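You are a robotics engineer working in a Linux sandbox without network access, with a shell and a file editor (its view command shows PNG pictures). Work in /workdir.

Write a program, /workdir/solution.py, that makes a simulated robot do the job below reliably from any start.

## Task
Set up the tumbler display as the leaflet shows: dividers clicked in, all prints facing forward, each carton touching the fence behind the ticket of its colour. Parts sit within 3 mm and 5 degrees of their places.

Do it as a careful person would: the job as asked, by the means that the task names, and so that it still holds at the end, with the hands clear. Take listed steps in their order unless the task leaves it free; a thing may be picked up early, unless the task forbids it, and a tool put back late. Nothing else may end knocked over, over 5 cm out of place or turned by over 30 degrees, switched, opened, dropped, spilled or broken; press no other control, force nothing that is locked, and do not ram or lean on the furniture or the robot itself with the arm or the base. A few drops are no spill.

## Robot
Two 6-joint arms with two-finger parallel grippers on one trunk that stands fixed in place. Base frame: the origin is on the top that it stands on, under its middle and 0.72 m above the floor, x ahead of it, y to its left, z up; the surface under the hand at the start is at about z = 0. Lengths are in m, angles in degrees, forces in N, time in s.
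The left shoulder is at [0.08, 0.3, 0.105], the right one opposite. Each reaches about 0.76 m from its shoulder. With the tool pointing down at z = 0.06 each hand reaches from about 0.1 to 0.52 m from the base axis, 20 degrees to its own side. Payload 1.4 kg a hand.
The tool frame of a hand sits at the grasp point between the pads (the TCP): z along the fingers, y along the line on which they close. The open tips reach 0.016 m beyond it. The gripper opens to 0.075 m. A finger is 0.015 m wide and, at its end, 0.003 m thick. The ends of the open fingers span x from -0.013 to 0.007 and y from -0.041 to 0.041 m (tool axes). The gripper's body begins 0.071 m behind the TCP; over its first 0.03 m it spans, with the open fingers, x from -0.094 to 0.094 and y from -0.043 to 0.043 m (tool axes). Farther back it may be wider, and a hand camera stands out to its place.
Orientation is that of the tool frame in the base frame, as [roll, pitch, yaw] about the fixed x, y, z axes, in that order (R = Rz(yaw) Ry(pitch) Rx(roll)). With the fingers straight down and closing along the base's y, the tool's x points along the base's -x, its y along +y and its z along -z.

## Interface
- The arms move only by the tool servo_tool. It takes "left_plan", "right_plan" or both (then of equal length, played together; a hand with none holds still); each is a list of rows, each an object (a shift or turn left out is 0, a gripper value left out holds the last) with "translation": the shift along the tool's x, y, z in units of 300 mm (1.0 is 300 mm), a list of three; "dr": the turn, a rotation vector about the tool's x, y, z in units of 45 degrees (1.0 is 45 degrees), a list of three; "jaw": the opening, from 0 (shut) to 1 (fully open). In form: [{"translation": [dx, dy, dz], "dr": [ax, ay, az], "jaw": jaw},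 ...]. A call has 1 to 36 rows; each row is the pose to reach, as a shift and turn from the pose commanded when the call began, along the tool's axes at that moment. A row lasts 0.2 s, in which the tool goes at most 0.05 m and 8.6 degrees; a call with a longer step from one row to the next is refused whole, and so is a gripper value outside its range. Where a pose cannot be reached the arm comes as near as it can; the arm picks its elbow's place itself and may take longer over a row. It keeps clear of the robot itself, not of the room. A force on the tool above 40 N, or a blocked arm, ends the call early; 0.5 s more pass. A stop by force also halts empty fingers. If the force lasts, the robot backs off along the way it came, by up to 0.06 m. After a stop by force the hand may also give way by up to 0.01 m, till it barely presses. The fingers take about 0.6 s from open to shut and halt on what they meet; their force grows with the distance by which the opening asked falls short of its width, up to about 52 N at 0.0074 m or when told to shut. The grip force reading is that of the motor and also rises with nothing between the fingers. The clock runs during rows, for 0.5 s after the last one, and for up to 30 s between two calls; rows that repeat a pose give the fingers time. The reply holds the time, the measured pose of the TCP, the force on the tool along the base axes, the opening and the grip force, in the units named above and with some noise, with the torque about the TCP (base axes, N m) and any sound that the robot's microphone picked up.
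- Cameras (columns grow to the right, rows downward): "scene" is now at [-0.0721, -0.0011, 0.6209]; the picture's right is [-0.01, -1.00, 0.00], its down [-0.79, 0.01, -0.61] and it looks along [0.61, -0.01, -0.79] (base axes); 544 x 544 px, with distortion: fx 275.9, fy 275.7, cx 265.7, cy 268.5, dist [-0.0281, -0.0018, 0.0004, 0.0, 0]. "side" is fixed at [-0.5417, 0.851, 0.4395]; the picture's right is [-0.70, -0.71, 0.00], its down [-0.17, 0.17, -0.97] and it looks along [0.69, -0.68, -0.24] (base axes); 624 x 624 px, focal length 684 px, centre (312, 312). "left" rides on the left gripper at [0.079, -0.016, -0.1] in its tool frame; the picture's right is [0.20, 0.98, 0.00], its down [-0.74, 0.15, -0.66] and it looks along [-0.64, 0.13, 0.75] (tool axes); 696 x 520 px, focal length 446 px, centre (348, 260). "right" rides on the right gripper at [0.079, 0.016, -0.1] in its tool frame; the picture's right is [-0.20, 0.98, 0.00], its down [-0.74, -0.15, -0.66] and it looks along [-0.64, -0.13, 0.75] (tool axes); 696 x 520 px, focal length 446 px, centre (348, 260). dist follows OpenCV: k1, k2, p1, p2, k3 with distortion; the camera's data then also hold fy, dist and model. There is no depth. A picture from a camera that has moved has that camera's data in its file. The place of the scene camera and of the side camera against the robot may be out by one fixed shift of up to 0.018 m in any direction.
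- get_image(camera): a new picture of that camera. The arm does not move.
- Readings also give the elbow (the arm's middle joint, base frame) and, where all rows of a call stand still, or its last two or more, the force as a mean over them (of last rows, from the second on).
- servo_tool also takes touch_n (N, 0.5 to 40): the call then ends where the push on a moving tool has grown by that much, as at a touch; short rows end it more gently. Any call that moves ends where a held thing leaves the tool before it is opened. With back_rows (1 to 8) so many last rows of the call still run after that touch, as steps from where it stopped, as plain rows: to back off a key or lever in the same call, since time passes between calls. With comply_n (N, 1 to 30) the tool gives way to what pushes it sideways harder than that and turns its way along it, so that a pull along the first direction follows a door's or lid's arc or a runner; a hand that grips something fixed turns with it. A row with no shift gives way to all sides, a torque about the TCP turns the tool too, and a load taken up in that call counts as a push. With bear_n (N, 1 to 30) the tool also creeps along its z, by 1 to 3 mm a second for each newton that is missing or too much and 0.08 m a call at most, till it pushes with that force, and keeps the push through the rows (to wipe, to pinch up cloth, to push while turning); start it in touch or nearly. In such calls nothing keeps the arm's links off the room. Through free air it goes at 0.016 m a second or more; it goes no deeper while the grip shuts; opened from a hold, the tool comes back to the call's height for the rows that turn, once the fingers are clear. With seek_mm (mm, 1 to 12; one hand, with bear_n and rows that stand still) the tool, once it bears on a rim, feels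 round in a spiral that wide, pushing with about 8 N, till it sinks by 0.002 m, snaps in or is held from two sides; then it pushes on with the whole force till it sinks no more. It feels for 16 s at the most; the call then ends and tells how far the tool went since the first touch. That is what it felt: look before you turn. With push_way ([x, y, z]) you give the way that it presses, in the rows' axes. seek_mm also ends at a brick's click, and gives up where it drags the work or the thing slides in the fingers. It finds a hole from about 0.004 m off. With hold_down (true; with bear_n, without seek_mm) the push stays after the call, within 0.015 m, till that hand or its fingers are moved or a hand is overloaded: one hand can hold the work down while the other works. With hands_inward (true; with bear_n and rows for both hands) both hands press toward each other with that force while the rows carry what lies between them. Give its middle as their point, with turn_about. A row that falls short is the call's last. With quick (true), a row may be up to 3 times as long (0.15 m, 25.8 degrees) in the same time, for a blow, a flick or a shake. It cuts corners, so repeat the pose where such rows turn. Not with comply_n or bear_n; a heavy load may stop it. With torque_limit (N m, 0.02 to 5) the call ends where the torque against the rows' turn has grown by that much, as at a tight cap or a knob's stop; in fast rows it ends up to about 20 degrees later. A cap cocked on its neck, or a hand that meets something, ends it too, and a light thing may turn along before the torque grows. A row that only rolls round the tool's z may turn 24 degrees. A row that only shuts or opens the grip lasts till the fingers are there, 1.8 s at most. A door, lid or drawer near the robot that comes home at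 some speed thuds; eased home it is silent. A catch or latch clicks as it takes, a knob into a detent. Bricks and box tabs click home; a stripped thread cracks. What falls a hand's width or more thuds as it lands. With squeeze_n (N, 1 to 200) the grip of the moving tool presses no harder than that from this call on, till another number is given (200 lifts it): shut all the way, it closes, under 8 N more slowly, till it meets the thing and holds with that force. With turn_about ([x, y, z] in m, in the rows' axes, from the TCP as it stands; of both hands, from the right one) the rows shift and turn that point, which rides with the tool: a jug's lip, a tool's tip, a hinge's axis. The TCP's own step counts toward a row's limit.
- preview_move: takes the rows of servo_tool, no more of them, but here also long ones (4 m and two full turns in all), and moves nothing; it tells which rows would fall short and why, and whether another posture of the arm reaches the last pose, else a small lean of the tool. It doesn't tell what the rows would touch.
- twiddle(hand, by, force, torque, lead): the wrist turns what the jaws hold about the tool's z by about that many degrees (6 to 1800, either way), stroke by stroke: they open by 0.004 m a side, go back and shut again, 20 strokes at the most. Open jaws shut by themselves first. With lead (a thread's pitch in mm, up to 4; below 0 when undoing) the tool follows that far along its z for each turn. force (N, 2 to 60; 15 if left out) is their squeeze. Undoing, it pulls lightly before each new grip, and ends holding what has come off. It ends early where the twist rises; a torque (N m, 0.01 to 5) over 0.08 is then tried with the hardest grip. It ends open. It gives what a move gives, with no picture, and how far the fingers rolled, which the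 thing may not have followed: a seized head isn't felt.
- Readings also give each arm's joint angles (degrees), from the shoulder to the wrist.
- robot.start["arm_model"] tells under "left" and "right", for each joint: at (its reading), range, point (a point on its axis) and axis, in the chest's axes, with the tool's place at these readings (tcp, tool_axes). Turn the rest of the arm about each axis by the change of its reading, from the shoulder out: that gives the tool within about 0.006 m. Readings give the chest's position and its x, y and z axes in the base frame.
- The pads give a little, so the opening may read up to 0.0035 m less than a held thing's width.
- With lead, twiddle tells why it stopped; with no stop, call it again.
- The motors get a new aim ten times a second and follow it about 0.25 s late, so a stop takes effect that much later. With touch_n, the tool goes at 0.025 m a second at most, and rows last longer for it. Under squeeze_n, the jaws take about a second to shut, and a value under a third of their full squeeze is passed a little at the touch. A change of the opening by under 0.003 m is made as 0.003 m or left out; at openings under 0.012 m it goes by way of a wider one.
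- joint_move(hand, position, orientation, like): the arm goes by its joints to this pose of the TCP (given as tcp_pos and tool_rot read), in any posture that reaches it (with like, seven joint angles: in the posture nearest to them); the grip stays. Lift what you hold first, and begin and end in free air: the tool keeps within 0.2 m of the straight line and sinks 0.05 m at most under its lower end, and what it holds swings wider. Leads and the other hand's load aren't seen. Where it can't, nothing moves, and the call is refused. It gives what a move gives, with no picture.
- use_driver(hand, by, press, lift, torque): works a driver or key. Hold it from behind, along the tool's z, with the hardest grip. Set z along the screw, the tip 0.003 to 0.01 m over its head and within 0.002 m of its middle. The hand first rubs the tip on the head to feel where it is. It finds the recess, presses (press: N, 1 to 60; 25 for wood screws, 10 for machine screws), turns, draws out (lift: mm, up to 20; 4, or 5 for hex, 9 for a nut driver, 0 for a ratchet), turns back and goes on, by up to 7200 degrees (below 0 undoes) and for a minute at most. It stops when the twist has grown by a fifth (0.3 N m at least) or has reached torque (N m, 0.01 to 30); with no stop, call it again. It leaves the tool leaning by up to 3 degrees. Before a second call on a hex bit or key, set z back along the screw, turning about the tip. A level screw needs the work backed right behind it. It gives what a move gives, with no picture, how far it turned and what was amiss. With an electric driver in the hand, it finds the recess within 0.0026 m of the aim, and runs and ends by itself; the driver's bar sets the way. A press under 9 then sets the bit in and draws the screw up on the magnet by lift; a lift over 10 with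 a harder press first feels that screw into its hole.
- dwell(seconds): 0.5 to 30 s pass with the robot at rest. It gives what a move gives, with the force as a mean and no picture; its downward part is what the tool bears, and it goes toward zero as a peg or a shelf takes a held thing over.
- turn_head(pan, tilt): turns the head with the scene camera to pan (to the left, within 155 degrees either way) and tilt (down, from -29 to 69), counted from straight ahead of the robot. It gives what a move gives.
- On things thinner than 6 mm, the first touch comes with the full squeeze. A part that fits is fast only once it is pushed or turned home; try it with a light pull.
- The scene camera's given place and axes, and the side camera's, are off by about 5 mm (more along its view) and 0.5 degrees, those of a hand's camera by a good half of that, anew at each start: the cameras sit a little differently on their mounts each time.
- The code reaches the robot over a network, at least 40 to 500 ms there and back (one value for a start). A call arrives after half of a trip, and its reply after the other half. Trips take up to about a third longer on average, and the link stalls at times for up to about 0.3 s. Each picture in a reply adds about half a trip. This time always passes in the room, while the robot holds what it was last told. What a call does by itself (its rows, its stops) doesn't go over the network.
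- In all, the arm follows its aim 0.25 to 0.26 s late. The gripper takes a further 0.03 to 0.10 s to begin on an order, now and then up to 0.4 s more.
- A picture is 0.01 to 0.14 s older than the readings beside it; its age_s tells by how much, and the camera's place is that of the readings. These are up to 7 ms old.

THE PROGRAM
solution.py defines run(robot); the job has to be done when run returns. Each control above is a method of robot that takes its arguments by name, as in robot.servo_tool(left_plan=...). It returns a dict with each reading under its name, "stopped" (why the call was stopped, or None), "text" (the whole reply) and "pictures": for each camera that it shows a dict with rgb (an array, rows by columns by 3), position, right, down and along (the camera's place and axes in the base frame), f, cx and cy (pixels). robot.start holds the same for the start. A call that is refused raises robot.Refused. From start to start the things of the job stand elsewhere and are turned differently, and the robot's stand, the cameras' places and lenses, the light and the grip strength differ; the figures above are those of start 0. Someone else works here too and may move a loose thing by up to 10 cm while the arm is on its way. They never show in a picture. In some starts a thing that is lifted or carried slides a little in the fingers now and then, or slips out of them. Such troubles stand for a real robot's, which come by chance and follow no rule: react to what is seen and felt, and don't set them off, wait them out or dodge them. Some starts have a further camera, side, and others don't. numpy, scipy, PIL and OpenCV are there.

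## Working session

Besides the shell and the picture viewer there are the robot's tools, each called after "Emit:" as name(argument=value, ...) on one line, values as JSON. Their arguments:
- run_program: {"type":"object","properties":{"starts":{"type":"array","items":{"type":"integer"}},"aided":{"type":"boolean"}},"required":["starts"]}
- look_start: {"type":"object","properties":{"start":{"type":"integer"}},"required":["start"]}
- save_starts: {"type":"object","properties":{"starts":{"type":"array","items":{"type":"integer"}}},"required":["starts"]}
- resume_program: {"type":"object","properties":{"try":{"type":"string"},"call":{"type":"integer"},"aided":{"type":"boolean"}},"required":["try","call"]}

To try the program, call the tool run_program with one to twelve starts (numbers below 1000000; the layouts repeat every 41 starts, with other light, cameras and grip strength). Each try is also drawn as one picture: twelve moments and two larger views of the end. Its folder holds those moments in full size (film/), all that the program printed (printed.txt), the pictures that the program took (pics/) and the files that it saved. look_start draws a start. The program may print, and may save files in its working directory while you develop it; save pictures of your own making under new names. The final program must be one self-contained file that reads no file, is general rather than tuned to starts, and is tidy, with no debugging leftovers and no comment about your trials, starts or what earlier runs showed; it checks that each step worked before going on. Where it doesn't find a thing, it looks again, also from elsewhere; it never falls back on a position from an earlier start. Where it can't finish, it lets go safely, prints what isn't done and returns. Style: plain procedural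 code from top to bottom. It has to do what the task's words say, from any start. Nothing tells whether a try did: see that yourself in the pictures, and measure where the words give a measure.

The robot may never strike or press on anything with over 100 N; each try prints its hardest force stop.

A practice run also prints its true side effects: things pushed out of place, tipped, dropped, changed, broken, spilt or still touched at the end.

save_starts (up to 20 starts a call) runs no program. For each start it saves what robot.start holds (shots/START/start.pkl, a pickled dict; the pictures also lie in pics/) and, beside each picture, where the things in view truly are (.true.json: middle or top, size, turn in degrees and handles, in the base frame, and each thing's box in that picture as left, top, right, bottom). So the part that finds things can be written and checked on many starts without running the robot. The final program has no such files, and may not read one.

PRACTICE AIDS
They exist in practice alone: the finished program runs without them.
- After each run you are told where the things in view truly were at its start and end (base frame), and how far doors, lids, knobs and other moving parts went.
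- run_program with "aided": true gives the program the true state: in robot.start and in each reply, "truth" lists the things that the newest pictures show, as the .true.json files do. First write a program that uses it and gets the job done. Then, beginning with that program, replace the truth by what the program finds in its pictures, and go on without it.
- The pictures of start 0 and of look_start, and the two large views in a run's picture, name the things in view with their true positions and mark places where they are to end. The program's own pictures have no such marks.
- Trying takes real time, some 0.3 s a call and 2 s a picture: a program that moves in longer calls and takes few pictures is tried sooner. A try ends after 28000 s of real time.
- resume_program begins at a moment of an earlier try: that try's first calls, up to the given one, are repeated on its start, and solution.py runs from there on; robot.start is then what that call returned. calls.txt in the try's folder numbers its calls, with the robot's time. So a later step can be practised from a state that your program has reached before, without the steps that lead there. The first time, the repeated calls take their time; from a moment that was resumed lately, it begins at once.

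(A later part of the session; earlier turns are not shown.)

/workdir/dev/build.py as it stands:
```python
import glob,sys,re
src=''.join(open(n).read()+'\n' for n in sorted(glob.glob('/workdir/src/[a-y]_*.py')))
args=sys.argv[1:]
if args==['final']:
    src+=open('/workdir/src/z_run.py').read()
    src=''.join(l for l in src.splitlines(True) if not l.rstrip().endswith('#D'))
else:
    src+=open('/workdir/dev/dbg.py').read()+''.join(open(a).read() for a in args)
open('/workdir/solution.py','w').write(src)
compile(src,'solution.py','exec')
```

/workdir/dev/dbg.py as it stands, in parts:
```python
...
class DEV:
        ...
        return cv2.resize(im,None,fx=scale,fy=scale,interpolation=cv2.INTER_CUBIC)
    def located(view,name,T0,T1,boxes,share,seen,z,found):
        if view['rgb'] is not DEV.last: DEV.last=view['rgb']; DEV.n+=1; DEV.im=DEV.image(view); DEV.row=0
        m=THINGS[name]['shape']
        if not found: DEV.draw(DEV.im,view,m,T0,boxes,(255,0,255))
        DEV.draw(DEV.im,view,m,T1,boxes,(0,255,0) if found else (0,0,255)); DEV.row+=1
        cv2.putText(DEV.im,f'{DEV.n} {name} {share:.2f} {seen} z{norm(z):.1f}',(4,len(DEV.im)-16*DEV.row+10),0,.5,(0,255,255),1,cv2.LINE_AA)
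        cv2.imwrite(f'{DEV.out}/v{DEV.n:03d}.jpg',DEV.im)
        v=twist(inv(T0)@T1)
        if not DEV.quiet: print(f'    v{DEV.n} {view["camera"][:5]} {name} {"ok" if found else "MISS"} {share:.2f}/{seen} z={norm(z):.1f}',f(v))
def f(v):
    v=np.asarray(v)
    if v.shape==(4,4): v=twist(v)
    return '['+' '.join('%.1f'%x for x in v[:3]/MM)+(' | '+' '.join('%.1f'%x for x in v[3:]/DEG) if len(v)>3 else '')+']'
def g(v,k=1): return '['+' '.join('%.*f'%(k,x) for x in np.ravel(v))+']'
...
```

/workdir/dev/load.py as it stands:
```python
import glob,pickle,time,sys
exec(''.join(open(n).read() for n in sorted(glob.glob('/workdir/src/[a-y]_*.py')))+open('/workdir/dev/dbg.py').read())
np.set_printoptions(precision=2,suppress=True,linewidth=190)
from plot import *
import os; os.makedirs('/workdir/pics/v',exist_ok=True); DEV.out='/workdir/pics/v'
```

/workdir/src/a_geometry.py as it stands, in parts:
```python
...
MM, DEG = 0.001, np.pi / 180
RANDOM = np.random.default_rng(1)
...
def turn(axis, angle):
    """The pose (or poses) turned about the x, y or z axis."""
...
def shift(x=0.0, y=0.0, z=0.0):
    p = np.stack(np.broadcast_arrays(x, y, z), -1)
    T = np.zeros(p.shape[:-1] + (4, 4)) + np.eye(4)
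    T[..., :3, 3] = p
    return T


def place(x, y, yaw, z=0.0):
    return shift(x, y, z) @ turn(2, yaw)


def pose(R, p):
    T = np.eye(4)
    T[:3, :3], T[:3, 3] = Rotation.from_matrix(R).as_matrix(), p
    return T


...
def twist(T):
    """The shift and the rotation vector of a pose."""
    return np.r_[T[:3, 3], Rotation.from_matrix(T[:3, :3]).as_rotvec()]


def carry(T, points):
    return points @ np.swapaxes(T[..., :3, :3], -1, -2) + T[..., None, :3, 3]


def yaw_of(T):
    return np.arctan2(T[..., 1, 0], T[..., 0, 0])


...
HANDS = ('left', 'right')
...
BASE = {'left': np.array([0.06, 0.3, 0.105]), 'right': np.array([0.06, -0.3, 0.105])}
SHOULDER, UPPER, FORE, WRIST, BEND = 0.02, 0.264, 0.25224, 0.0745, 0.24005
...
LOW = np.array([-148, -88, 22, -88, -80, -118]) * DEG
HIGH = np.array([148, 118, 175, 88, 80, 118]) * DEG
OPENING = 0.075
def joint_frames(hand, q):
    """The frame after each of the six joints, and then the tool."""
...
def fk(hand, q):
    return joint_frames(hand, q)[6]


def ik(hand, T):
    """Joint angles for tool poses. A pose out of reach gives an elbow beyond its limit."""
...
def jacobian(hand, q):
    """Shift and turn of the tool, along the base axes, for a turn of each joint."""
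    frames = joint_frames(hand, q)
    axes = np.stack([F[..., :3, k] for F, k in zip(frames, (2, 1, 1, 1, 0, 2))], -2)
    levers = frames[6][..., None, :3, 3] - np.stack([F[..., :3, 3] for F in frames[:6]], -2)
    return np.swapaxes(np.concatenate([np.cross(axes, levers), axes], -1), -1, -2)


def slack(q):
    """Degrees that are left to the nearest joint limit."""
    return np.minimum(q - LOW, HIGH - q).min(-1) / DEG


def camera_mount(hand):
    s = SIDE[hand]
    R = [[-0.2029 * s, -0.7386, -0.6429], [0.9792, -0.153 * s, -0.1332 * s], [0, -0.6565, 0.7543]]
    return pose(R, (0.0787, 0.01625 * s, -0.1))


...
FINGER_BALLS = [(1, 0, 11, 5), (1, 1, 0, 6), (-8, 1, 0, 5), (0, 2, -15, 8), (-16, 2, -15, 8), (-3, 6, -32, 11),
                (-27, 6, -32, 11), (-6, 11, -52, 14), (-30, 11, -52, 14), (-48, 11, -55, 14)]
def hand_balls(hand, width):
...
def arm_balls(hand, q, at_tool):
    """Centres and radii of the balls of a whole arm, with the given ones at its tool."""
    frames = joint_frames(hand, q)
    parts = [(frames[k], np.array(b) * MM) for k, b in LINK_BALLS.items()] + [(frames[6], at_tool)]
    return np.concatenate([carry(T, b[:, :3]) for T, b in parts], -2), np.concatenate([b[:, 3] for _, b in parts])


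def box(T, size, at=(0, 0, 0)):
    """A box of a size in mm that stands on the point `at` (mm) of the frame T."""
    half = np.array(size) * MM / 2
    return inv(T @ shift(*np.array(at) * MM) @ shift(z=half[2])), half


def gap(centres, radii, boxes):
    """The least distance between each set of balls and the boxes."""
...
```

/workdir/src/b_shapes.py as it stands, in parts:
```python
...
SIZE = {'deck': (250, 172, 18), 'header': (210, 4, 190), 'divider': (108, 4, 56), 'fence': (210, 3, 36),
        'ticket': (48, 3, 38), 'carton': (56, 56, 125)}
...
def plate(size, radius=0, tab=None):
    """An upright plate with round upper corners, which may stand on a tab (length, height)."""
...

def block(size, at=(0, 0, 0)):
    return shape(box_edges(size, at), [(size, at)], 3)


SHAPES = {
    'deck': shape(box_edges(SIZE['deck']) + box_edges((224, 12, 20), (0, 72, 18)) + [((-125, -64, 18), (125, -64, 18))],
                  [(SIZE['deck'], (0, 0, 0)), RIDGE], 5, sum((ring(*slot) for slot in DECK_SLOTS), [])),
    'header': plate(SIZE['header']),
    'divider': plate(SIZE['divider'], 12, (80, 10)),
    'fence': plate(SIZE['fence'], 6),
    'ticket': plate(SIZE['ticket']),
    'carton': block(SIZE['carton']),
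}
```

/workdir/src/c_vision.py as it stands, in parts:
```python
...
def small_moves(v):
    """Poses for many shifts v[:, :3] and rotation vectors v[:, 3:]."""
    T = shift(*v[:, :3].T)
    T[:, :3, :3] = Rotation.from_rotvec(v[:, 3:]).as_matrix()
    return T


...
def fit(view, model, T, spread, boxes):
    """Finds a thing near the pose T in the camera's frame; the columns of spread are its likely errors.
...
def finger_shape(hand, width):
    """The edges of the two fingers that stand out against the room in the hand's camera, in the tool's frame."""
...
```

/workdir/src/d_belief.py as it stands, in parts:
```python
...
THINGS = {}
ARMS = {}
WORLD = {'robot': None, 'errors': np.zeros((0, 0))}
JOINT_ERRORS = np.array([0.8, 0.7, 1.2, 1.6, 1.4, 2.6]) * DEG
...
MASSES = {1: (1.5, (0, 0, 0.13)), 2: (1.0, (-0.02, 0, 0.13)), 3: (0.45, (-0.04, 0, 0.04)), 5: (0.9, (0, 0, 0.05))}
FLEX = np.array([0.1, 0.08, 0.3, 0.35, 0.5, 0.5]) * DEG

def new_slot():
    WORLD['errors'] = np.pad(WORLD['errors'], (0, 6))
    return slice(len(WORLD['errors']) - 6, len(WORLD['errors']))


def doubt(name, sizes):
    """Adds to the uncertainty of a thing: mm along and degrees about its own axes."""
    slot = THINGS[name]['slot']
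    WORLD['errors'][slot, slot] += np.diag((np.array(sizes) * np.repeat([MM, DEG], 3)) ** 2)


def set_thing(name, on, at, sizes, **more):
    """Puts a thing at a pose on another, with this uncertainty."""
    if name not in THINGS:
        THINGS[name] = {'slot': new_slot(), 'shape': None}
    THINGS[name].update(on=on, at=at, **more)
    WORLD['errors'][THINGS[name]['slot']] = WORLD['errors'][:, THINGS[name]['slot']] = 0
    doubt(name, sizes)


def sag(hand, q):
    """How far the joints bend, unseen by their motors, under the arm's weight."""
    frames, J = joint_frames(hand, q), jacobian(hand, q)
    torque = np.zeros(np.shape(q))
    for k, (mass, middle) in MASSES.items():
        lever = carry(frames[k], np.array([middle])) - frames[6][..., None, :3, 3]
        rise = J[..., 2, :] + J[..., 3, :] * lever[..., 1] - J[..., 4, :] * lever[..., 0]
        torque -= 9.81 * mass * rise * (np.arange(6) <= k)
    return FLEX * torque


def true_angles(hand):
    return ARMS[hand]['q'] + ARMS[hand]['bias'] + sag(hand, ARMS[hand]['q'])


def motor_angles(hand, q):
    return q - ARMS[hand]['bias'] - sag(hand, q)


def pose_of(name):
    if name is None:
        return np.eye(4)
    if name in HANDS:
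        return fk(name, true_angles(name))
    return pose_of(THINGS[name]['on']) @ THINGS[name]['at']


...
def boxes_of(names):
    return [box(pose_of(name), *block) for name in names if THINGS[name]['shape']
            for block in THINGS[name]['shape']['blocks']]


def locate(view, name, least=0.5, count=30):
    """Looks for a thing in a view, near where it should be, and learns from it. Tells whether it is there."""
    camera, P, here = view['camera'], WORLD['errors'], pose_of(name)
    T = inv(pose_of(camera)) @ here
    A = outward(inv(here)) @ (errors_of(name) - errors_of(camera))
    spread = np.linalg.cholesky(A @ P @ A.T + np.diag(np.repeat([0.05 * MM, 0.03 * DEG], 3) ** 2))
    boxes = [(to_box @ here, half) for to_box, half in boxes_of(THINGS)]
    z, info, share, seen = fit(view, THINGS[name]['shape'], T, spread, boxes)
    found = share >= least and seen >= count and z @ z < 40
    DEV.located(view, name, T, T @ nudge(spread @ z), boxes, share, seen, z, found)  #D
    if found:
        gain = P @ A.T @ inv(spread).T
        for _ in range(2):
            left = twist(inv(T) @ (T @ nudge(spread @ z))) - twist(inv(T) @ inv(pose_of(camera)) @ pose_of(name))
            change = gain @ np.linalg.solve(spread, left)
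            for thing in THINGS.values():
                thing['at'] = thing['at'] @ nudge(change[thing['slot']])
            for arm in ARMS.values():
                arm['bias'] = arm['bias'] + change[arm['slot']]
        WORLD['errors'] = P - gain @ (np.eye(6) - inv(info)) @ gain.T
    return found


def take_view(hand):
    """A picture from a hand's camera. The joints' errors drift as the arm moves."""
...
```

View /workdir/pics/a.png

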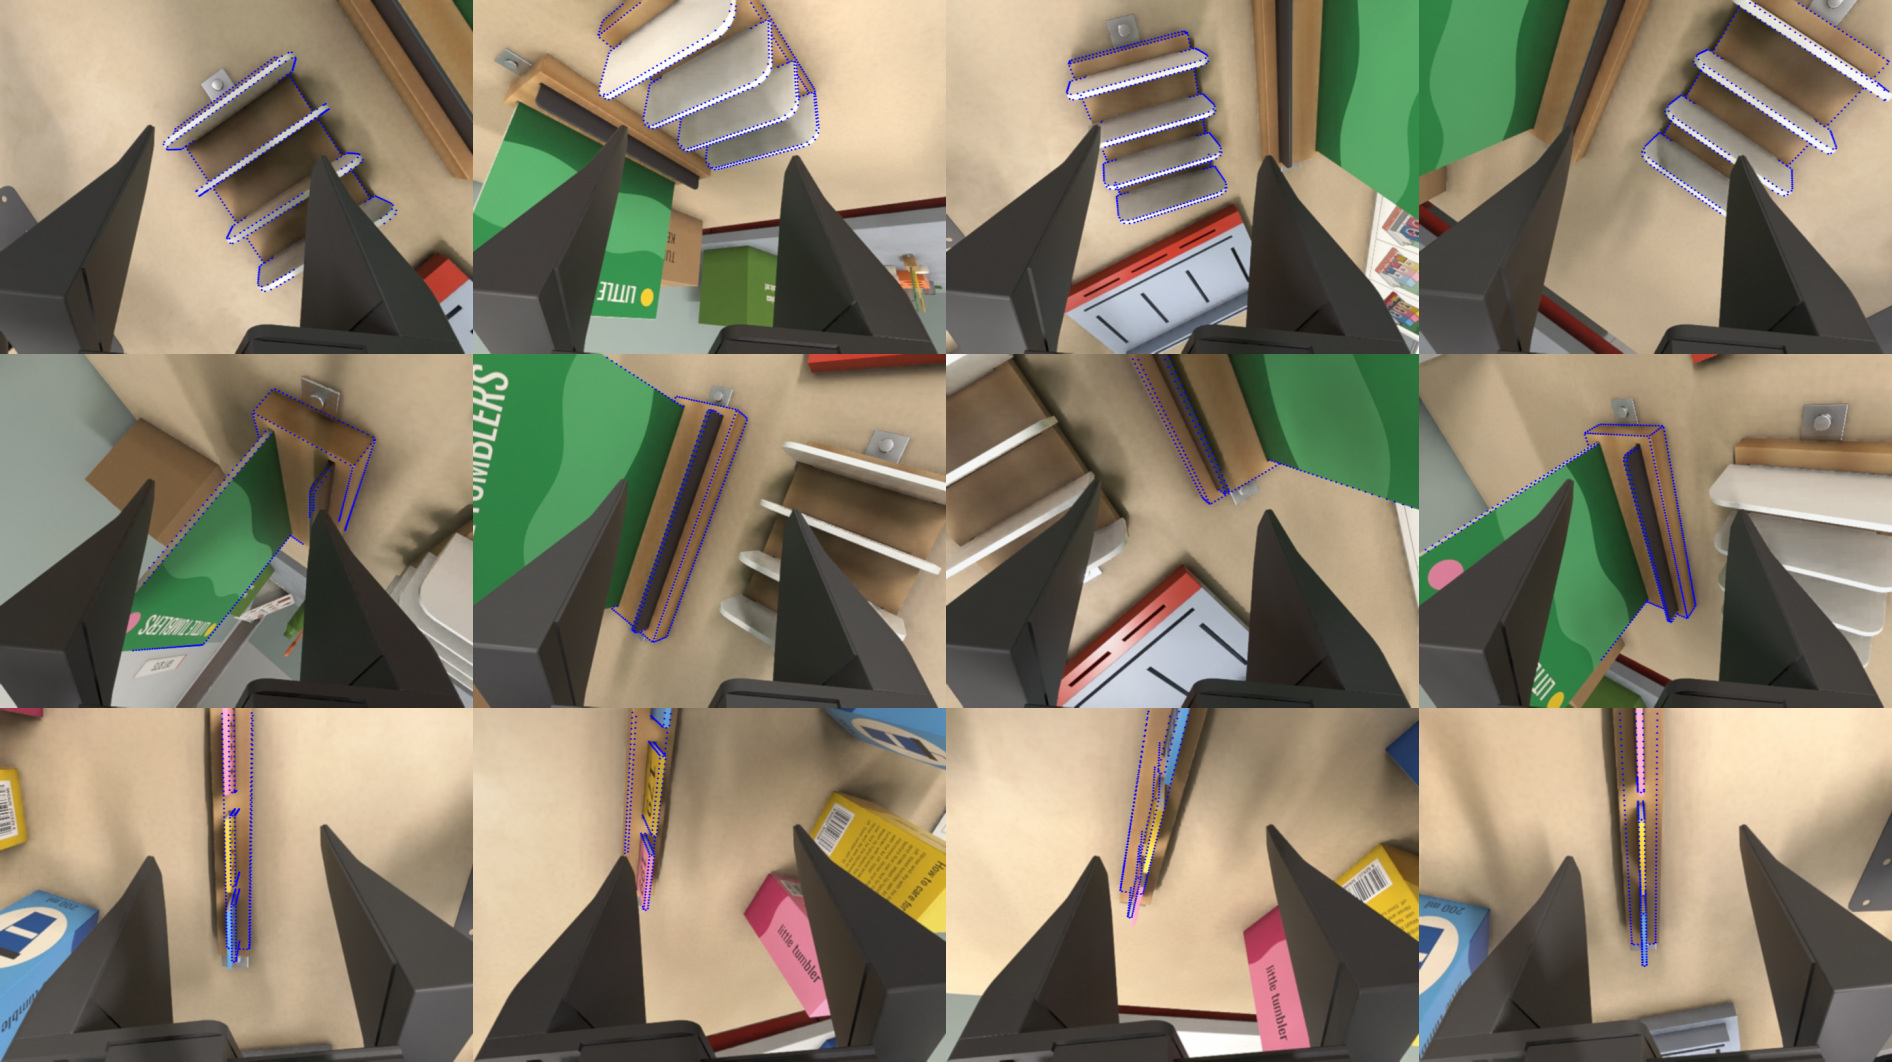

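```bash
cd /workdir/src
python3 - <<'EOF'
s=open('b_shapes.py').read()
s=s.replace("plate(SIZE['fence'], 6)","plate(SIZE['fence'], 5)").replace("plate(SIZE['divider'], 12, (80, 10))","plate(SIZE['divider'], 11.5, (80, 10))")
s=s.replace("""    'carton': block(SIZE['carton']),
""","""    'carton': block(SIZE['carton']),
    'header rack': block((227, 71, 21), (0, -22.5, 0)),
    'divider rack': block((100, 150, 15.5)),
    'ticket rack': block((190, 19, 15)),
""")
s=s.replace('''def block(size''','''def joined(parts):
    """One shape for several, each at its pose."""
    return {'points': np.vstack([carry(T, part['points']) for part, T in parts]),
            'ways': np.vstack([part['ways'] @ T[:3, :3].T for part, T in parts]),
            'dark': np.concatenate([part['dark'] for part, _ in parts])}


def block(size''')
open('b_shapes.py','w').write(s)
s=open('d_belief.py').read()
s=s.replace("""    z, info, share, seen = fit(view, THINGS[name]['shape'], T, spread, boxes)
""","""    model = joined([(THINGS[name]['shape'], np.eye(4))] + [(part['shape'], part['at']) for part in THINGS.values()
                                                         if part['on'] == name and name != 'deck'])
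    z, info, share, seen = fit(view, model, T, spread, boxes)
""").replace("DEV.located(view, name, T,","DEV.located(view, name, model, T,")
s=s.replace("FLEX = np.array([0.1, 0.08, 0.3, 0.35, 0.5, 0.5])","FLEX = np.array([0.05, 0.06, 0.2, 0.3, 0.5, 0.5])")
s=s.replace('''def sag(''','''def move_to(name, on, sizes):
    """Lets a thing ride on another from now on."""
    set_thing(name, on, inv(pose_of(on)) @ pose_of(name), sizes)


def sag(''')
s=s.replace("THINGS[name] = {'slot': new_slot(), 'shape': None}","THINGS[name] = {'slot': new_slot(), 'shape': None, 'kind': None}")
s=s.replace("""    return [box(pose_of(name), *block) for name in names if THINGS[name]['shape']
            for block in THINGS[name]['shape']['blocks']]""","""    return [box(pose_of(name), *part) for name in names if THINGS[name]['shape']
            for part in THINGS[name]['shape']['blocks']]""")
open('d_belief.py','w').write(s)
s=open('../dev/dbg.py').read()
s=s.replace("def located(view,name,T0","def located(view,name,m,T0").replace("        m=THINGS[name]['shape']\n","")
open('../dev/dbg.py','w').write(s)
EOF
cat > e_motion.py <<'EOF'
# ---------------------------------------------------------------- moving an arm

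ROOM = [box(shift(z=-1), (4000, 4000, 1000)), box(shift(-0.04), (150, 80, 700))]
PARKED = np.array([0, -58, 65, 80, 0, 0]) * DEG
STIFFNESS = np.array([80, 80, 80, 10, 10, 10])
FRICTION = np.array([0.12, 0.25, 0.14, 0.16, 0.18, 0.16]) * DEG


class Trouble(Exception):
    """A step did not work."""


def other(hand):
    return HANDS[1 - HANDS.index(hand)]


def held_by(hand):
    return [name for name, thing in THINGS.items() if thing['on'] == hand and thing['kind']]


def read(reply):
    for hand, arm in ARMS.items():
        R = Rotation.from_euler('xyz', reply[hand + '_tool_rot'], degrees=True).as_matrix()
        arm['q'] = ik(hand, pose(R, reply[hand + '_tcp_pos']))
        arm['width'] = reply[hand + '_gripper_width']
        arm['force'] = np.array(reply[hand + '_contact_force'])


def send(hand, aims, opening=None, **options):
    """Gives the motors these angles, a row each. Tells why the arm stopped early, if it did."""
    arm = ARMS[hand]
    for first in range(0, len(aims), 36):
        part = aims[first:first + 36]
        steps = [twist(inv(fk(hand, arm['aim'])) @ T) for T in fk(hand, part)]
        rows = [{'translation': list(v[:3] / 0.3), 'dr': list(v[3:] / (45 * DEG))} for v in steps]
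        if opening is not None:
            rows[0]['jaw'] = float(np.clip(opening / OPENING, 0, 1))
        reply = WORLD['robot'].servo_tool(**{hand + '_plan': rows}, **options)
        DEV.sent(hand, part, opening, options, reply)  #D
        read(reply)
        arm['aim'] = part[-1]
        arm['heard'] += reply['text']
        if reply['stopped'] or 'short' in reply['text']:
            DEV.say('  stopped:', reply['text'].splitlines()[-2:])  #D
            arm['aim'] = arm['q']
            return reply['stopped'] or 'the arm fell short'
    return None


def in_rows(hand, way, step, angle):
    """Spaces rows along a finely sampled way, so that the tool goes at most a step and an angle from row to row."""
    D = inv(fk(hand, way[:-1])) @ fk(hand, way[1:])
    turns = Rotation.from_matrix(D[:, :3, :3]).magnitude()
    count = np.r_[0, np.cumsum(np.maximum(norm(D[:, :3, 3], axis=1) / step, turns / (angle * DEG)) + 1e-6)]
    marks = np.linspace(0, count[-1], int(count[-1]) + 2)[1:]
    return np.stack([np.interp(marks, count, angles) for angles in way.T], 1)


def drive(hand, way, step=0.008, angle=3, load=0, **options):
    """Takes the arm through true joint angles. The aim leads by the joints' friction, and at the end by a load."""
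    arm = ARMS[hand]
    way = motor_angles(hand, way)
    lead, aims = arm['lead'], []
    for before, now in zip(np.vstack([arm['q'], way]), way):
        lead = np.clip(lead + (now - before) / (0.06 * DEG), -1, 1)
        aims.append(now + FRICTION * lead + load / STIFFNESS)
    arm['lead'] = lead
    aims = np.clip(aims, LOW - 6 * DEG * (np.arange(6) % 2 == 0), HIGH + 1.5 * DEG)
    aims = np.vstack([np.linspace(arm['aim'], aims[0], 8), aims])
    return send(hand, in_rows(hand, aims, np.pad(step, (7, 0), 'edge') if np.ndim(step) else step, angle), **options)


def between(A, B):
    """Poses along the straight line from A to B."""
    v = twist(inv(A) @ B)
    count = int(max(norm(v[:3]) / (4 * MM), norm(v[3:]) / DEG)) + 1
    return A @ small_moves(np.linspace(0, 1, count + 1)[1:, None] * v)


def glide(hand, goals, step=0.008, start=None, **options):
    """Takes the tool along straight lines through these poses."""
    goals = [pose_of(hand) if start is None else start] + list(goals)
    way = ik(hand, np.concatenate([between(A, B) for A, B in zip(goals, goals[1:])]))
    if slack(way).min() < -7:
        raise Trouble('a pose is out of reach')
    return drive(hand, way, step, **options)


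def press(hand, T, force, point, **options):
    """Holds the tool at the pose T while it pushes with a force at a point (base frame)."""
    q = ik(hand, T)
    load = jacobian(hand, q).T @ np.r_[force, np.cross(point - T[:3, 3], force)]
    return drive(hand, q[None], load=load, **options)


def grip(hand, opening, squeeze=200):
    send(hand, np.array([ARMS[hand]['aim']] * 3), opening, squeeze_n=squeeze)


def obstacles(*left_out):
    """Boxes for all that stands in the room, but for these things."""
    standing = [name for name, thing in THINGS.items() if thing['on'] not in HANDS and name not in left_out]
    return ROOM + boxes_of(standing) + [box(pose_of(name), *zone) for name in standing
                                        for zone in KEEP_OUT.get(THINGS[name]['kind'], [])]


def load_balls(name):
    """Balls along the edges of a held thing, in the tool's frame."""
    points = THINGS[name]['shape']['points']
    points = points[np.unique(np.round(points / 0.025), axis=0, return_index=True)[1]]
    return np.c_[carry(THINGS[name]['at'], points), np.full(len(points), 0.003)]


def clearance(hand, q, at_tool, boxes, others=True):
    """How far the arm at these angles is from the boxes and from what the robot keeps free round itself."""
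    centres, radii = arm_balls(hand, q, at_tool)
    least = gap(centres, radii, boxes)
    tool, size = centres[..., -len(at_tool):, :], at_tool[:, 3]
    foot = tool - BASE[hand]
    foot[..., 2] = np.maximum(foot[..., 2], 0)
    upper = carry(inv(joint_frames(hand, q)[1]), tool)
    upper[..., 2] -= np.clip(upper[..., 2], 0, UPPER)
    least = np.minimum(least, (np.minimum(norm(foot, axis=-1) - 0.066, norm(upper, axis=-1) - 0.05) - size).min(-1))
    rest = joint_frames(other(hand), true_angles(other(hand)) if others else PARKED)
    return np.minimum(least, gap(centres, radii, [box(shift(*BASE[other(hand)]), (130, 130, 150), (0, 0, -105)),
                                                  box(rest[1], (150, 150, 350), (0, 0, -10)),
                                                  box(rest[2], (170, 140, 330), (-20, 0, -10)),
                                                  box(rest[6], (260, 150, 300), (5, 0, -260))]))


def travel(hand, goal, opening=None):
    """Takes the arm to these true joint angles on a way that keeps clear of the room."""
    start, boxes = true_angles(hand), obstacles()
    at_tool = np.vstack([hand_balls(hand, max(ARMS[hand]['width'], opening or 0))]
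                        + [load_balls(name) for name in held_by(hand)])
    need = min(0.015, *(clearance(hand, np.array([start, goal]), at_tool, boxes) - 0.003))
    best, along = np.linspace(start, goal, 4), np.linspace(0, 1, 9)[1:, None]
    for attempt, scatter in enumerate((0, 25, 15, 8, 40, 25, 12, 6, 60, 30, 15, 8, 4)):
        ways = np.repeat(best[None], 70 if scatter else 1, 0)
        noise = RANDOM.normal(size=(len(ways) - 1, 2, 6)) * 0.6 + RANDOM.normal(size=(len(ways) - 1, 1, 6)) * 0.8
        ways[1:, 1:3] = np.clip(ways[1:, 1:3] + noise * scatter * DEG * (0.5, 0.8, 0.8, 1, 0.6, 0.6),
                                LOW + 6 * DEG, HIGH - 6 * DEG)
        samples = (ways[:, :-1, None] * (1 - along) + ways[:, 1:, None] * along).reshape(len(ways), -1, 6)
        gaps = clearance(hand, samples, at_tool, boxes)
        lengths = np.repeat(norm(np.diff(ways, axis=1), axis=-1), len(along), 1) / len(along)
        risk = 2500 * np.maximum(0, 0.045 - gaps) ** 2 + 2000 * np.maximum(0, need + 0.002 - gaps)
        best = ways[(lengths * (1 + risk) + 0.02 * risk).sum(1).argmin()]
        way = np.vstack([np.linspace(a, b, 40, endpoint=False) for a, b in zip(best, best[1:])] + [goal])
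        gaps = clearance(hand, way, at_tool, boxes)
        if gaps.min() >= need and (attempt >= 3 or gaps[20:-20].min() > min(0.03, need + 0.008)):
            break
    else:
        raise Trouble('there is no clear way for the arm')
    DEV.say('  travel', hand, attempt, 'gap', g(gaps[[0, 30, 60, 90, -1]] / MM, 0), g(gaps.min() / MM), g(goal / DEG, 0))  #D
    stop = drive(hand, way, np.clip(gaps * 0.9, 0.012, 0.044), 7.5, opening=opening)
    if stop or np.abs(ARMS[hand]['aim'] - ARMS[hand]['q']).max() > 3 * DEG:
        ARMS[hand]['aim'] = ARMS[hand]['q']
        raise Trouble(stop or 'the arm did not get there')


def park(hand):
    if np.abs(true_angles(hand) - PARKED).max() > 10 * DEG:
        travel(hand, PARKED)


def look(hand, *names):
    """Looks for these things with a hand's camera, one after the other; tells whether the last one is there."""
    view = take_view(hand)
    return [locate(view, name) for name in names][-1]


def go_and_see(hand, name, point=(0, 0, 0.02)):
    """Takes a hand to where its camera has a good, safe view of a point of a thing, and looks at the thing."""
    target = carry(pose_of(name), np.array([point]))
    q = RANDOM.uniform(LOW + 10 * DEG, HIGH - 10 * DEG, (60000, 6))
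    q[:, 0] = np.arctan2(*(target[0] - BASE[hand])[1::-1]) + RANDOM.uniform(-0.7, 0.7, len(q))
    q[:, 3] = np.clip(RANDOM.uniform(110, 210, len(q)) * DEG - q[:, 1] - q[:, 2], LOW[3] + 0.1, HIGH[3] - 0.1)
    cameras = fk(hand, q) @ camera_mount(hand)
    x, y, z = carry(inv(cameras), target)[:, 0].T
    cost = (np.hypot(x / z, y / z + 0.25) * 3 + np.abs(z - 0.25) * 8 + np.maximum(0, 0.8 - cameras[:, 2, 3] / z) * 3
            + norm(q - true_angles(hand), axis=1) * 0.1 + (z < 0.1) * 99)
    q = q[np.argsort(cost)[:300]]
    q = q[clearance(hand, q, hand_balls(hand, OPENING), obstacles()) > 0.04]
    if not len(q):
        return False
    travel(hand, q[0], OPENING)
    return look(hand, name)

EOF
cat >> b_shapes.py <<'EOF'
# Room that the arms stay out of: what stands behind the header's rack and behind the leaflet isn't known.
KEEP_OUT = {'header rack': [((700, 400, 150), (-100, 320, 0))], 'leaflet': [((420, 300, 250), (0, 250, 0))]}

EOF
cat > f_grasps.py <<'EOF'
# ---------------------------------------------------------------- choosing grasps

LANES = {'yellow': -66, 'pink': 0, 'blue': 66}
# For each kind of part: the opening to come with, how far it is lifted out, the length of its foot,
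# how deep it sits in the deck, and the tilt with which a corner goes in first.
HANDLING = {'header': dict(opening=0.03, lift=0.04, foot=0.21, depth=0.02, tilt=3.5),
            'divider': dict(opening=0.022, lift=0.035, foot=0.08, depth=0.01, tilt=6.5),
            'fence': dict(opening=0.022, lift=0.035, foot=0.21, depth=0.012, tilt=3.5),
            'ticket': dict(opening=0.02, lift=0.035, foot=0.048, depth=0.012, tilt=9),
            'carton': dict(opening=0.075, lift=0.03, foot=0.056, depth=0.0, tilt=0)}
TICKET_LEAN = 17 * DEG
BACK = 0.04


def home(kind, x=0):
    """The place of a part on the deck."""
    y, rim = {'header': (72, 38), 'divider': (8, 18), 'fence': (-52, 18), 'ticket': (-75, 18), 'carton': (-22, 18)}[kind]
    return place(x * MM, y * MM, np.pi / 2 * (kind == 'divider'), rim * MM - HANDLING[kind]['depth'])


def grasp_set(kind):
    """Poses of the tool on a part, and how much each is disliked."""
    length, _, height = np.array(SIZE[kind]) * MM
    tilts = np.arange(-60, 61, 7.5)
    if kind == 'header':
        spots = [(x, height - 0.014, a) for x in np.linspace(-0.08, 0.08, 5) for a in tilts]
        spots += [(k * (length / 2 - 0.016), z, k * a) for k in (-1, 1) for z in (0.06, 0.09, 0.12, 0.15, 0.174)
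                  for a in np.arange(30, 101, 10)]
    else:
        xs, z = {'divider': (np.arange(-24, 25, 12), 43), 'fence': (np.arange(-82.5, 83, 16.5), 36),
                 'ticket': ([-6, 0, 6], 39), 'carton': ([0], 113)}[kind]
        spots = [(x * MM, z * MM - 0.006 * abs(np.sin(a * DEG)), a) for x in xs for a in tilts]
    faces = np.arange(4 if kind == 'carton' else 2) * np.pi / (2 if kind == 'carton' else 1)
    poses = np.array([turn(2, face) @ shift(x, 0, z) @ turn(1, np.pi + a * DEG) for x, z, a in spots for face in faces])
    dislike = np.repeat([abs(x) / length + (a / 70) ** 2 * (0.2 if kind == 'header' else 1) for x, _, a in spots],
                        len(faces))
    body = hand_balls('right', 0)[2 * len(FINGER_BALLS):] * (1, 0, 1, 1)
    free = gap(carry(poses, body[:, :3]), body[:, 3], [box(np.eye(4), SIZE[kind])]) > 0.003
    return poses[free], dislike[free]


GRASPS = {kind: grasp_set(kind) for kind in HANDLING}


def entering(kind, end, depth, tilt=1.0, inset=0.0, across=0.0, lean=1.0):
    """The pose of a plate against its place, with the corner at one end of its foot at a depth under the rim."""
    how = HANDLING[kind]
    corner = end * how['foot'] / 2
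    return (shift(corner - end * inset, across, how['depth']) @ turn(0, lean * TICKET_LEAN * (kind == 'ticket'))
            @ shift(z=-depth) @ turn(1, end * tilt * how['tilt'] * DEG) @ shift(-corner))


def taking(kind, T):
    """The poses that the tool passes to take a part at T, for each grasp."""
    G = T @ GRASPS[kind][0]
    return np.stack([G, G @ shift(z=-BACK), shift(z=HANDLING[kind]['lift']) @ G])


def setting(kind, T):
    """The poses that the tool passes to set a part into its place T, for each grasp."""
    G = GRASPS[kind][0]
    if kind == 'carton':
        return np.stack([T @ G, T @ G @ shift(z=-BACK), T @ shift(0, 0.006, 0.056) @ G])
    seated = T @ (entering(kind, 1, 0.005, 0, lean=0.85) if kind == 'ticket' else np.eye(4)) @ G
    return np.stack([seated, seated @ shift(z=-BACK), T @ entering(kind, 1, -0.012, 0) @ G])


def ease(hand, poses, opening, boxes):
    """For each grasp: how easily the arm takes all its poses, from 0 (just) to 1; below 0 it can't."""
    q = ik(hand, poses)
    score = np.minimum((slack(q - ARMS[hand]['bias']).min(0) - 2) / 20, 1)
    some = score > 0
    if some.any():
        room = clearance(hand, q[:, some], hand_balls(hand, opening), boxes, False).min(0)
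        score[some] = np.minimum(score[some], room / 0.008)
    return score


def best_grasp(name, places, hands=HANDS):
    """The hand, grasp and place with which a part gets most easily to one of these places (base frame)."""
    kind = THINGS[name]['kind']
    boxes, opening = obstacles(name), HANDLING[kind]['opening']
    best = (-np.inf, None, None, None)
    for hand in hands:
        take = ease(hand, taking(kind, pose_of(name)), opening, boxes)
        for k, T in enumerate(places):
            both = np.minimum(take, ease(hand, setting(kind, T), min(opening, SIZE[kind][1] * MM + 0.01), boxes))
            score = np.where(both > 0, np.sqrt(np.abs(both)) - 0.5 * GRASPS[kind][1], -np.inf)
            if score.max() > best[0]:
                best = (score.max(), hand, GRASPS[kind][0][score.argmax()], k)
    return best

EOF
cat > h_parts.py <<'EOF'
# ---------------------------------------------------------------- taking and setting the parts

IN_HAND = (1.0, 0.3, 1.0, 0.3, 1.0, 0.3)
IN_SLOT = (0.5, 0.5, 0.5, 2.5, 0.5, 0.3)


def see(hand, name):
    """Looks at a part and at what it stands in."""
    on = THINGS[name]['on']
    return look(hand, *([on] if on else []), name)


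def take(hand, name, grasp):
    """Takes a part with this grasp and lifts it out."""
    kind = THINGS[name]['kind']
    how, thick = HANDLING[kind], SIZE[kind][1] * MM
    travel(hand, ik(hand, pose_of(name) @ grasp @ shift(z=-BACK)), how['opening'])
    for back in (BACK, 0.022):
        doubt(name, IN_SLOT)
        if not see(hand, name):
            raise Trouble(f'the {name} is not where it was')
        glide(hand, [pose_of(name) @ grasp @ shift(z=-0.022 * (back == BACK))])
    see(hand, name)
    DEV.say('  at grasp', f(inv(pose_of(name) @ grasp) @ pose_of(hand)))  #D
    glide(hand, [pose_of(name) @ grasp])
    grip(hand, 0, 10 if kind == 'carton' else 200)
    DEV.say('  gripped', ARMS[hand]['width'], f(inv(pose_of(name) @ grasp) @ pose_of(hand)))  #D
    if not thick - 0.0035 < ARMS[hand]['width'] < thick + 0.003:
        raise Trouble(f'the fingers missed the {name}')
    start = pose_of(name)
    x, _, z, _, pitch, _ = twist(inv(grasp) @ inv(start) @ pose_of(hand))
    held = grasp @ shift(x, 0, z) @ turn(1, pitch)
    set_thing(name, hand, inv(held), IN_HAND)
    if glide(hand, [start @ shift(z=how['lift']) @ held]):
        raise Trouble(f'the {name} did not come out')
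    look(hand, name)


def put(hand, name, goal, poses, step=0.004, **options):
    """Takes a held part through these poses against its place on the deck."""
    tools = [pose_of('deck') @ goal @ T @ inv(THINGS[name]['at']) for T in poses]
    return glide(hand, tools[1:] or tools, step, tools[0] if len(tools) > 1 else None, **options)


def offset(name, goal, end=0):
    """Where the middle or an end of a part's foot is against its place on the deck, and how it is turned."""
    corner = shift(end * HANDLING[THINGS[name]['kind']]['foot'] / 2)
    return twist(inv(pose_of('deck') @ goal @ corner) @ pose_of(name) @ corner)


def insert(hand, name, goal):
    """Sets a held plate into its slot: one corner first, then along to the slot's end, and then down."""
    kind = THINGS[name]['kind']
    full = HANDLING[kind]['depth']
    end = np.sign(goal[1, 0]) if kind == 'divider' else np.sign(inv(THINGS[name]['at'])[0, 3]) or 1
    inset = 0.005

    travel(hand, ik(hand, pose_of('deck') @ goal @ entering(kind, end, -0.015, inset=inset) @ inv(THINGS[name]['at'])))
    for height in (0.006, 0.004):
        doubt(name, IN_HAND)
        if not look(hand, name, 'deck'):
            raise Trouble('the deck is not where it was')
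        DEV.check(name)  #D
        put(hand, name, goal, [entering(kind, end, -height, inset=inset)])
        DEV.say('  hover', f(offset(name, goal, end)))  #D
    above, down = entering(kind, end, -0.004, inset=inset), entering(kind, end, 0.007, inset=inset)
    put(hand, name, goal, [above, down], 0.003)
    for sweep in (0.005, 0.009, None):
        look(hand, name, 'deck')
        miss = offset(name, goal, end)
        DEV.say('  corner', f(miss), ARMS[hand]['force'])  #D
        if miss[2] < full - 0.003:
            break
        if sweep is None:
            raise Trouble(f'the {name} does not find its slot')
        sides = -np.sign(miss[1]) * sweep * np.array([1, -1])
        put(hand, name, goal, [down] + [entering(kind, end, 0.007, inset=inset, across=y) for y in sides] + [down], 0.002)
    along = entering(kind, end, 0.006, inset=-0.004)
    put(hand, name, goal, [down, along], 0.003)
    look(hand, name, 'deck')
    DEV.say('  along', f(offset(name, goal, end)), ARMS[hand]['force'])  #D
    put(hand, name, goal, [along, entering(kind, end, 0.008, 0, -0.004), shift(z=-0.006)], 0.003, angle=1)
    look(hand, name, 'deck')
    DEV.say('  down', f(offset(name, goal)), ARMS[hand]['force'])  #D
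    ARMS[hand]['heard'] = ''
    for force in (6, 12, 18, 24, 30) if kind == 'divider' else (6,):
        T = pose_of('deck') @ goal
        press(hand, T @ shift(z=-0.002) @ inv(THINGS[name]['at']), -force * T[:3, 2], T[:3, 3])
        DEV.say('  press', force, f(offset(name, goal)), ARMS[hand]['force'], ARMS[hand]['heard'].splitlines()[-1])  #D
        if 'click' in ARMS[hand]['heard']:
            break
    glide(hand, [pose_of(hand)])
    look(hand, name, 'deck')
    DEV.say('  rest', f(offset(name, goal)), ARMS[hand]['force'])  #D
    grip(hand, 0.014)
    set_thing(name, 'deck', goal, (1, 0.5, 3, 2.5, 1, 0.3))
    glide(hand, [pose_of(hand) @ shift(z=-BACK)], opening=None)
    see(hand, name)
    DEV.say('  placed', f(offset(name, goal)))  #D
    DEV.check(name)  #D

EOF
cat >> ../dev/dbg.py <<'EOF'
DEV.say=lambda *a:print(*a,flush=True)
def _true(x):
    return place(*x['centre'][:2],x['yaw']*DEG+(np.pi/2 if 'divider' in x['name'] else 0),x['centre'][2])
def _check(name):
    tr=WORLD['robot'].truth if hasattr(WORLD['robot'],'truth') else None
    if not tr: return
    D=[x for x in tr if 'deck' in x['name']]; k=THINGS[name]['kind']; c=pose_of(name)@shift(z=SIZE[k][2]/2e3)
    X=[x for x in tr if k in x['name']]
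    if not D or not X: return
    x=min(X,key=lambda x:norm(x['centre']-c[:3,3])); D=place(*D[0]['centre'][:2],D[0]['yaw']*DEG)
    print('  TRUE',name,'in deck',f((inv(D)@_true(x))[:3,3]),'believed',f((inv(pose_of('deck'))@c)[:3,3]),'tilt',x['tilt'],'yaw',round(np.degrees(yaw_of(inv(D)@_true(x)))),x['foot_top_z'])
DEV.check=_check
class Spy:
    def __init__(s,r): s.r=r; s.truth=r.start.get('truth'); s.start=r.start; s.Refused=r.Refused
    def __getattr__(s,k):
        def call(**kw):
            r=getattr(s.r,k)(**kw)
            if k=='get_image' and r.get('truth'): s.truth=r['truth']
            return r
        return call
def setup_truth(robot):
    WORLD['robot']=Spy(robot)
    for h in HANDS:
        ARMS[h]=dict(bias=np.zeros(6),slot=new_slot(),lead=np.zeros(6),heard=''); WORLD['errors'][ARMS[h]['slot'],ARMS[h]['slot']]=np.diag(JOINT_ERRORS**2)
        set_thing(h+' camera',h,camera_mount(h),(3,3,3,.3,.3,.3)); set_thing(h+' fingers',h,np.eye(4),[0]*6,shape=finger_shape(h,.075))
    read(robot.start)
    for h in HANDS: ARMS[h]['aim']=ARMS[h]['seen']=ARMS[h]['q']
    add_truth(robot.start['truth'])
def add_truth(tr):
    O={}
    for x in tr: O.setdefault(x['name'],[]).append(place(*x['centre'][:2],x['yaw']*DEG))
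    def add(n,k,on,T,s):
        if n not in THINGS: set_thing(n,on,T,s,kind=k,shape=SHAPES[k])
    F=(4,4,.1,.02,.02,1)
    if 'display deck' in O: add('deck','deck',None,O['display deck'][0],F)
    if 'header board' in O:
        H=O['header board'][0]; add('header rack','header rack',None,H,F); add('header','header','header rack',shift(z=.005),IN_SLOT); add('fence','fence','header rack',shift(0,-.046,.005),IN_SLOT)
        add('divider rack','divider rack',None,H@place(.03,-.174,np.pi/2),F)
        for i in range(4): add(f'divider {i}','divider','divider rack',shift(0,.04*i-.06,.006),IN_SLOT)
        add('ticket rack','ticket rack',None,H@shift(.58,-.214),F)
        for c,x in (('blue',-.062),('yellow',0),('pink',.062)): add(c+' ticket','ticket','ticket rack',shift(x,0,.005),IN_SLOT)
    for i,T in enumerate(O.get('little tumbler carton',[])): add(list(LANES)[i]+' carton','carton',None,T,F)
    if 'leaflet' in O and 'leaflet' not in THINGS: set_thing('leaflet',None,O['leaflet'][0]@shift(0,-.09),F,kind='leaflet',shape=block((420,100,265),(0,50,0)))
EOF
cat > ../dev/ex7.py <<'EOF'
def run(robot):
    try: run2(robot)
    finally: pickle.dump(DEV.log,open('log.pkl','wb'))
def run2(robot):
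    setup_truth(robot)
    for h in HANDS:
        park(h); v=take_view(h); v['clear']=v['bare']; locate(v,h+' fingers')
    for h,n in (('right','deck'),('right','header rack'),('left','deck'),('left','divider rack'),('left','header rack')):
        park(other(h)); go_and_see(h,n)
    for kind,x in [('header',0)]+[('divider',x) for x in (-99,-33,33,99)]+[('fence',0)]:
        goals=[home(kind,x)@turn(2,a) for a in ((0,) if kind=='header' else (0,np.pi))]
        c=[(best_grasp(n,[pose_of('deck')@T for T in goals]),n) for n,t in THINGS.items() if t['kind']==kind and t['on']!='deck']
        (s,h,G,k),n=max(c,key=lambda c:c[0][0]); print('PLAN',n,x,s,h,k,G is not None and f(G))
        if h is None: continue
        park(other(h)); take(h,n,G); insert(h,n,goals[k])
    for h in HANDS: park(h)
EOF
cd ../dev; python3 build.py ex7.py; cat > t2.py <<'EOF'
exec(open('load.py').read())
import json
def alltruth(s):
    T={}
    for k in (s,s+41):
      for fn in glob.glob(f'../shots/{k}/pics/*.true.json'):
        for x in json.load(open(fn))['things']: T.setdefault((x['name'],tuple(x['centre'])),x)
    return list(T.values())
def fake(s):
    THINGS.clear(); WORLD['errors']=np.zeros((0,0))
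    class R: start=pickle.load(open(f'../shots/{s}/start.pkl','rb')); Refused=Exception
    R.start['truth']=alltruth(s); setup_truth(R)
if __name__=='__main__':
  print({k:len(v[0]) for k,v in GRASPS.items()})
  for s in range(41):
    fake(s); out=[]; t=time.time()
    for kind,x in [('header',0)]+[('divider',x) for x in (-99,-33,33,99)]+[('fence',0)]:
        goals=[home(kind,x)@turn(2,a) for a in ((0,) if kind=='header' else (0,np.pi))]
        c=[(best_grasp(n,[pose_of('deck')@T for T in goals]),n) for n,t in THINGS.items() if t['kind']==kind and t['on']!='deck']
        (sc,h,G,k),n=max(c,key=lambda c:c[0][0]); out.append('%s%.1f'%(h[0],sc) if h else '--')
        set_thing(n,'deck',goals[0],IN_SLOT)
    if '--' not in out: print(s,f(pose_of('deck')),out)
EOF
python3 t2.py
```

```text
{'header': 254, 'divider': 158, 'fence': 288, 'ticket': 102, 'carton': 68}
1 [335.0 -71.0 0.0 | -0.0 -0.0 -161.0] ['r0.7', 'l0.9', 'l0.9', 'l0.9', 'l0.9', 'l0.7']
3 [311.0 -156.0 0.0 | 0.0 0.0 -84.0] ['l0.2', 'r0.9', 'r0.9', 'r0.8', 'r0.4', 'l0.5']
13 [366.0 6.0 0.0 | -0.0 -0.0 -171.0] ['r0.5', 'l0.9', 'l0.9', 'l0.9', 'l0.9', 'l0.7']
17 [265.0 -250.0 0.0 | -0.0 -0.0 -91.0] ['l0.7', 'r0.9', 'r0.9', 'r0.3', 'r0.3', 'r0.5']
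24 [267.0 -133.0 0.0 | 0.0 0.0 -36.0] ['l0.2', 'r0.9', 'r0.9', 'r0.8', 'r0.4', 'l0.5']
28 [327.0 16.0 0.0 | -0.0 -0.0 -160.0] ['r0.5', 'l0.9', 'l0.9', 'l0.9', 'l0.9', 'l0.7']
32 [337.0 -226.0 0.0 | -0.0 -0.0 -163.0] ['r0.8', 'l0.7', 'l0.8', 'l0.8', 'l0.9', 'r0.5']
37 [323.0 -242.0 0.0 | 0.0 0.0 -25.0] ['l0.9', 'r0.9', 'r0.9', 'r0.7', 'r0.7', 'r0.6']
```

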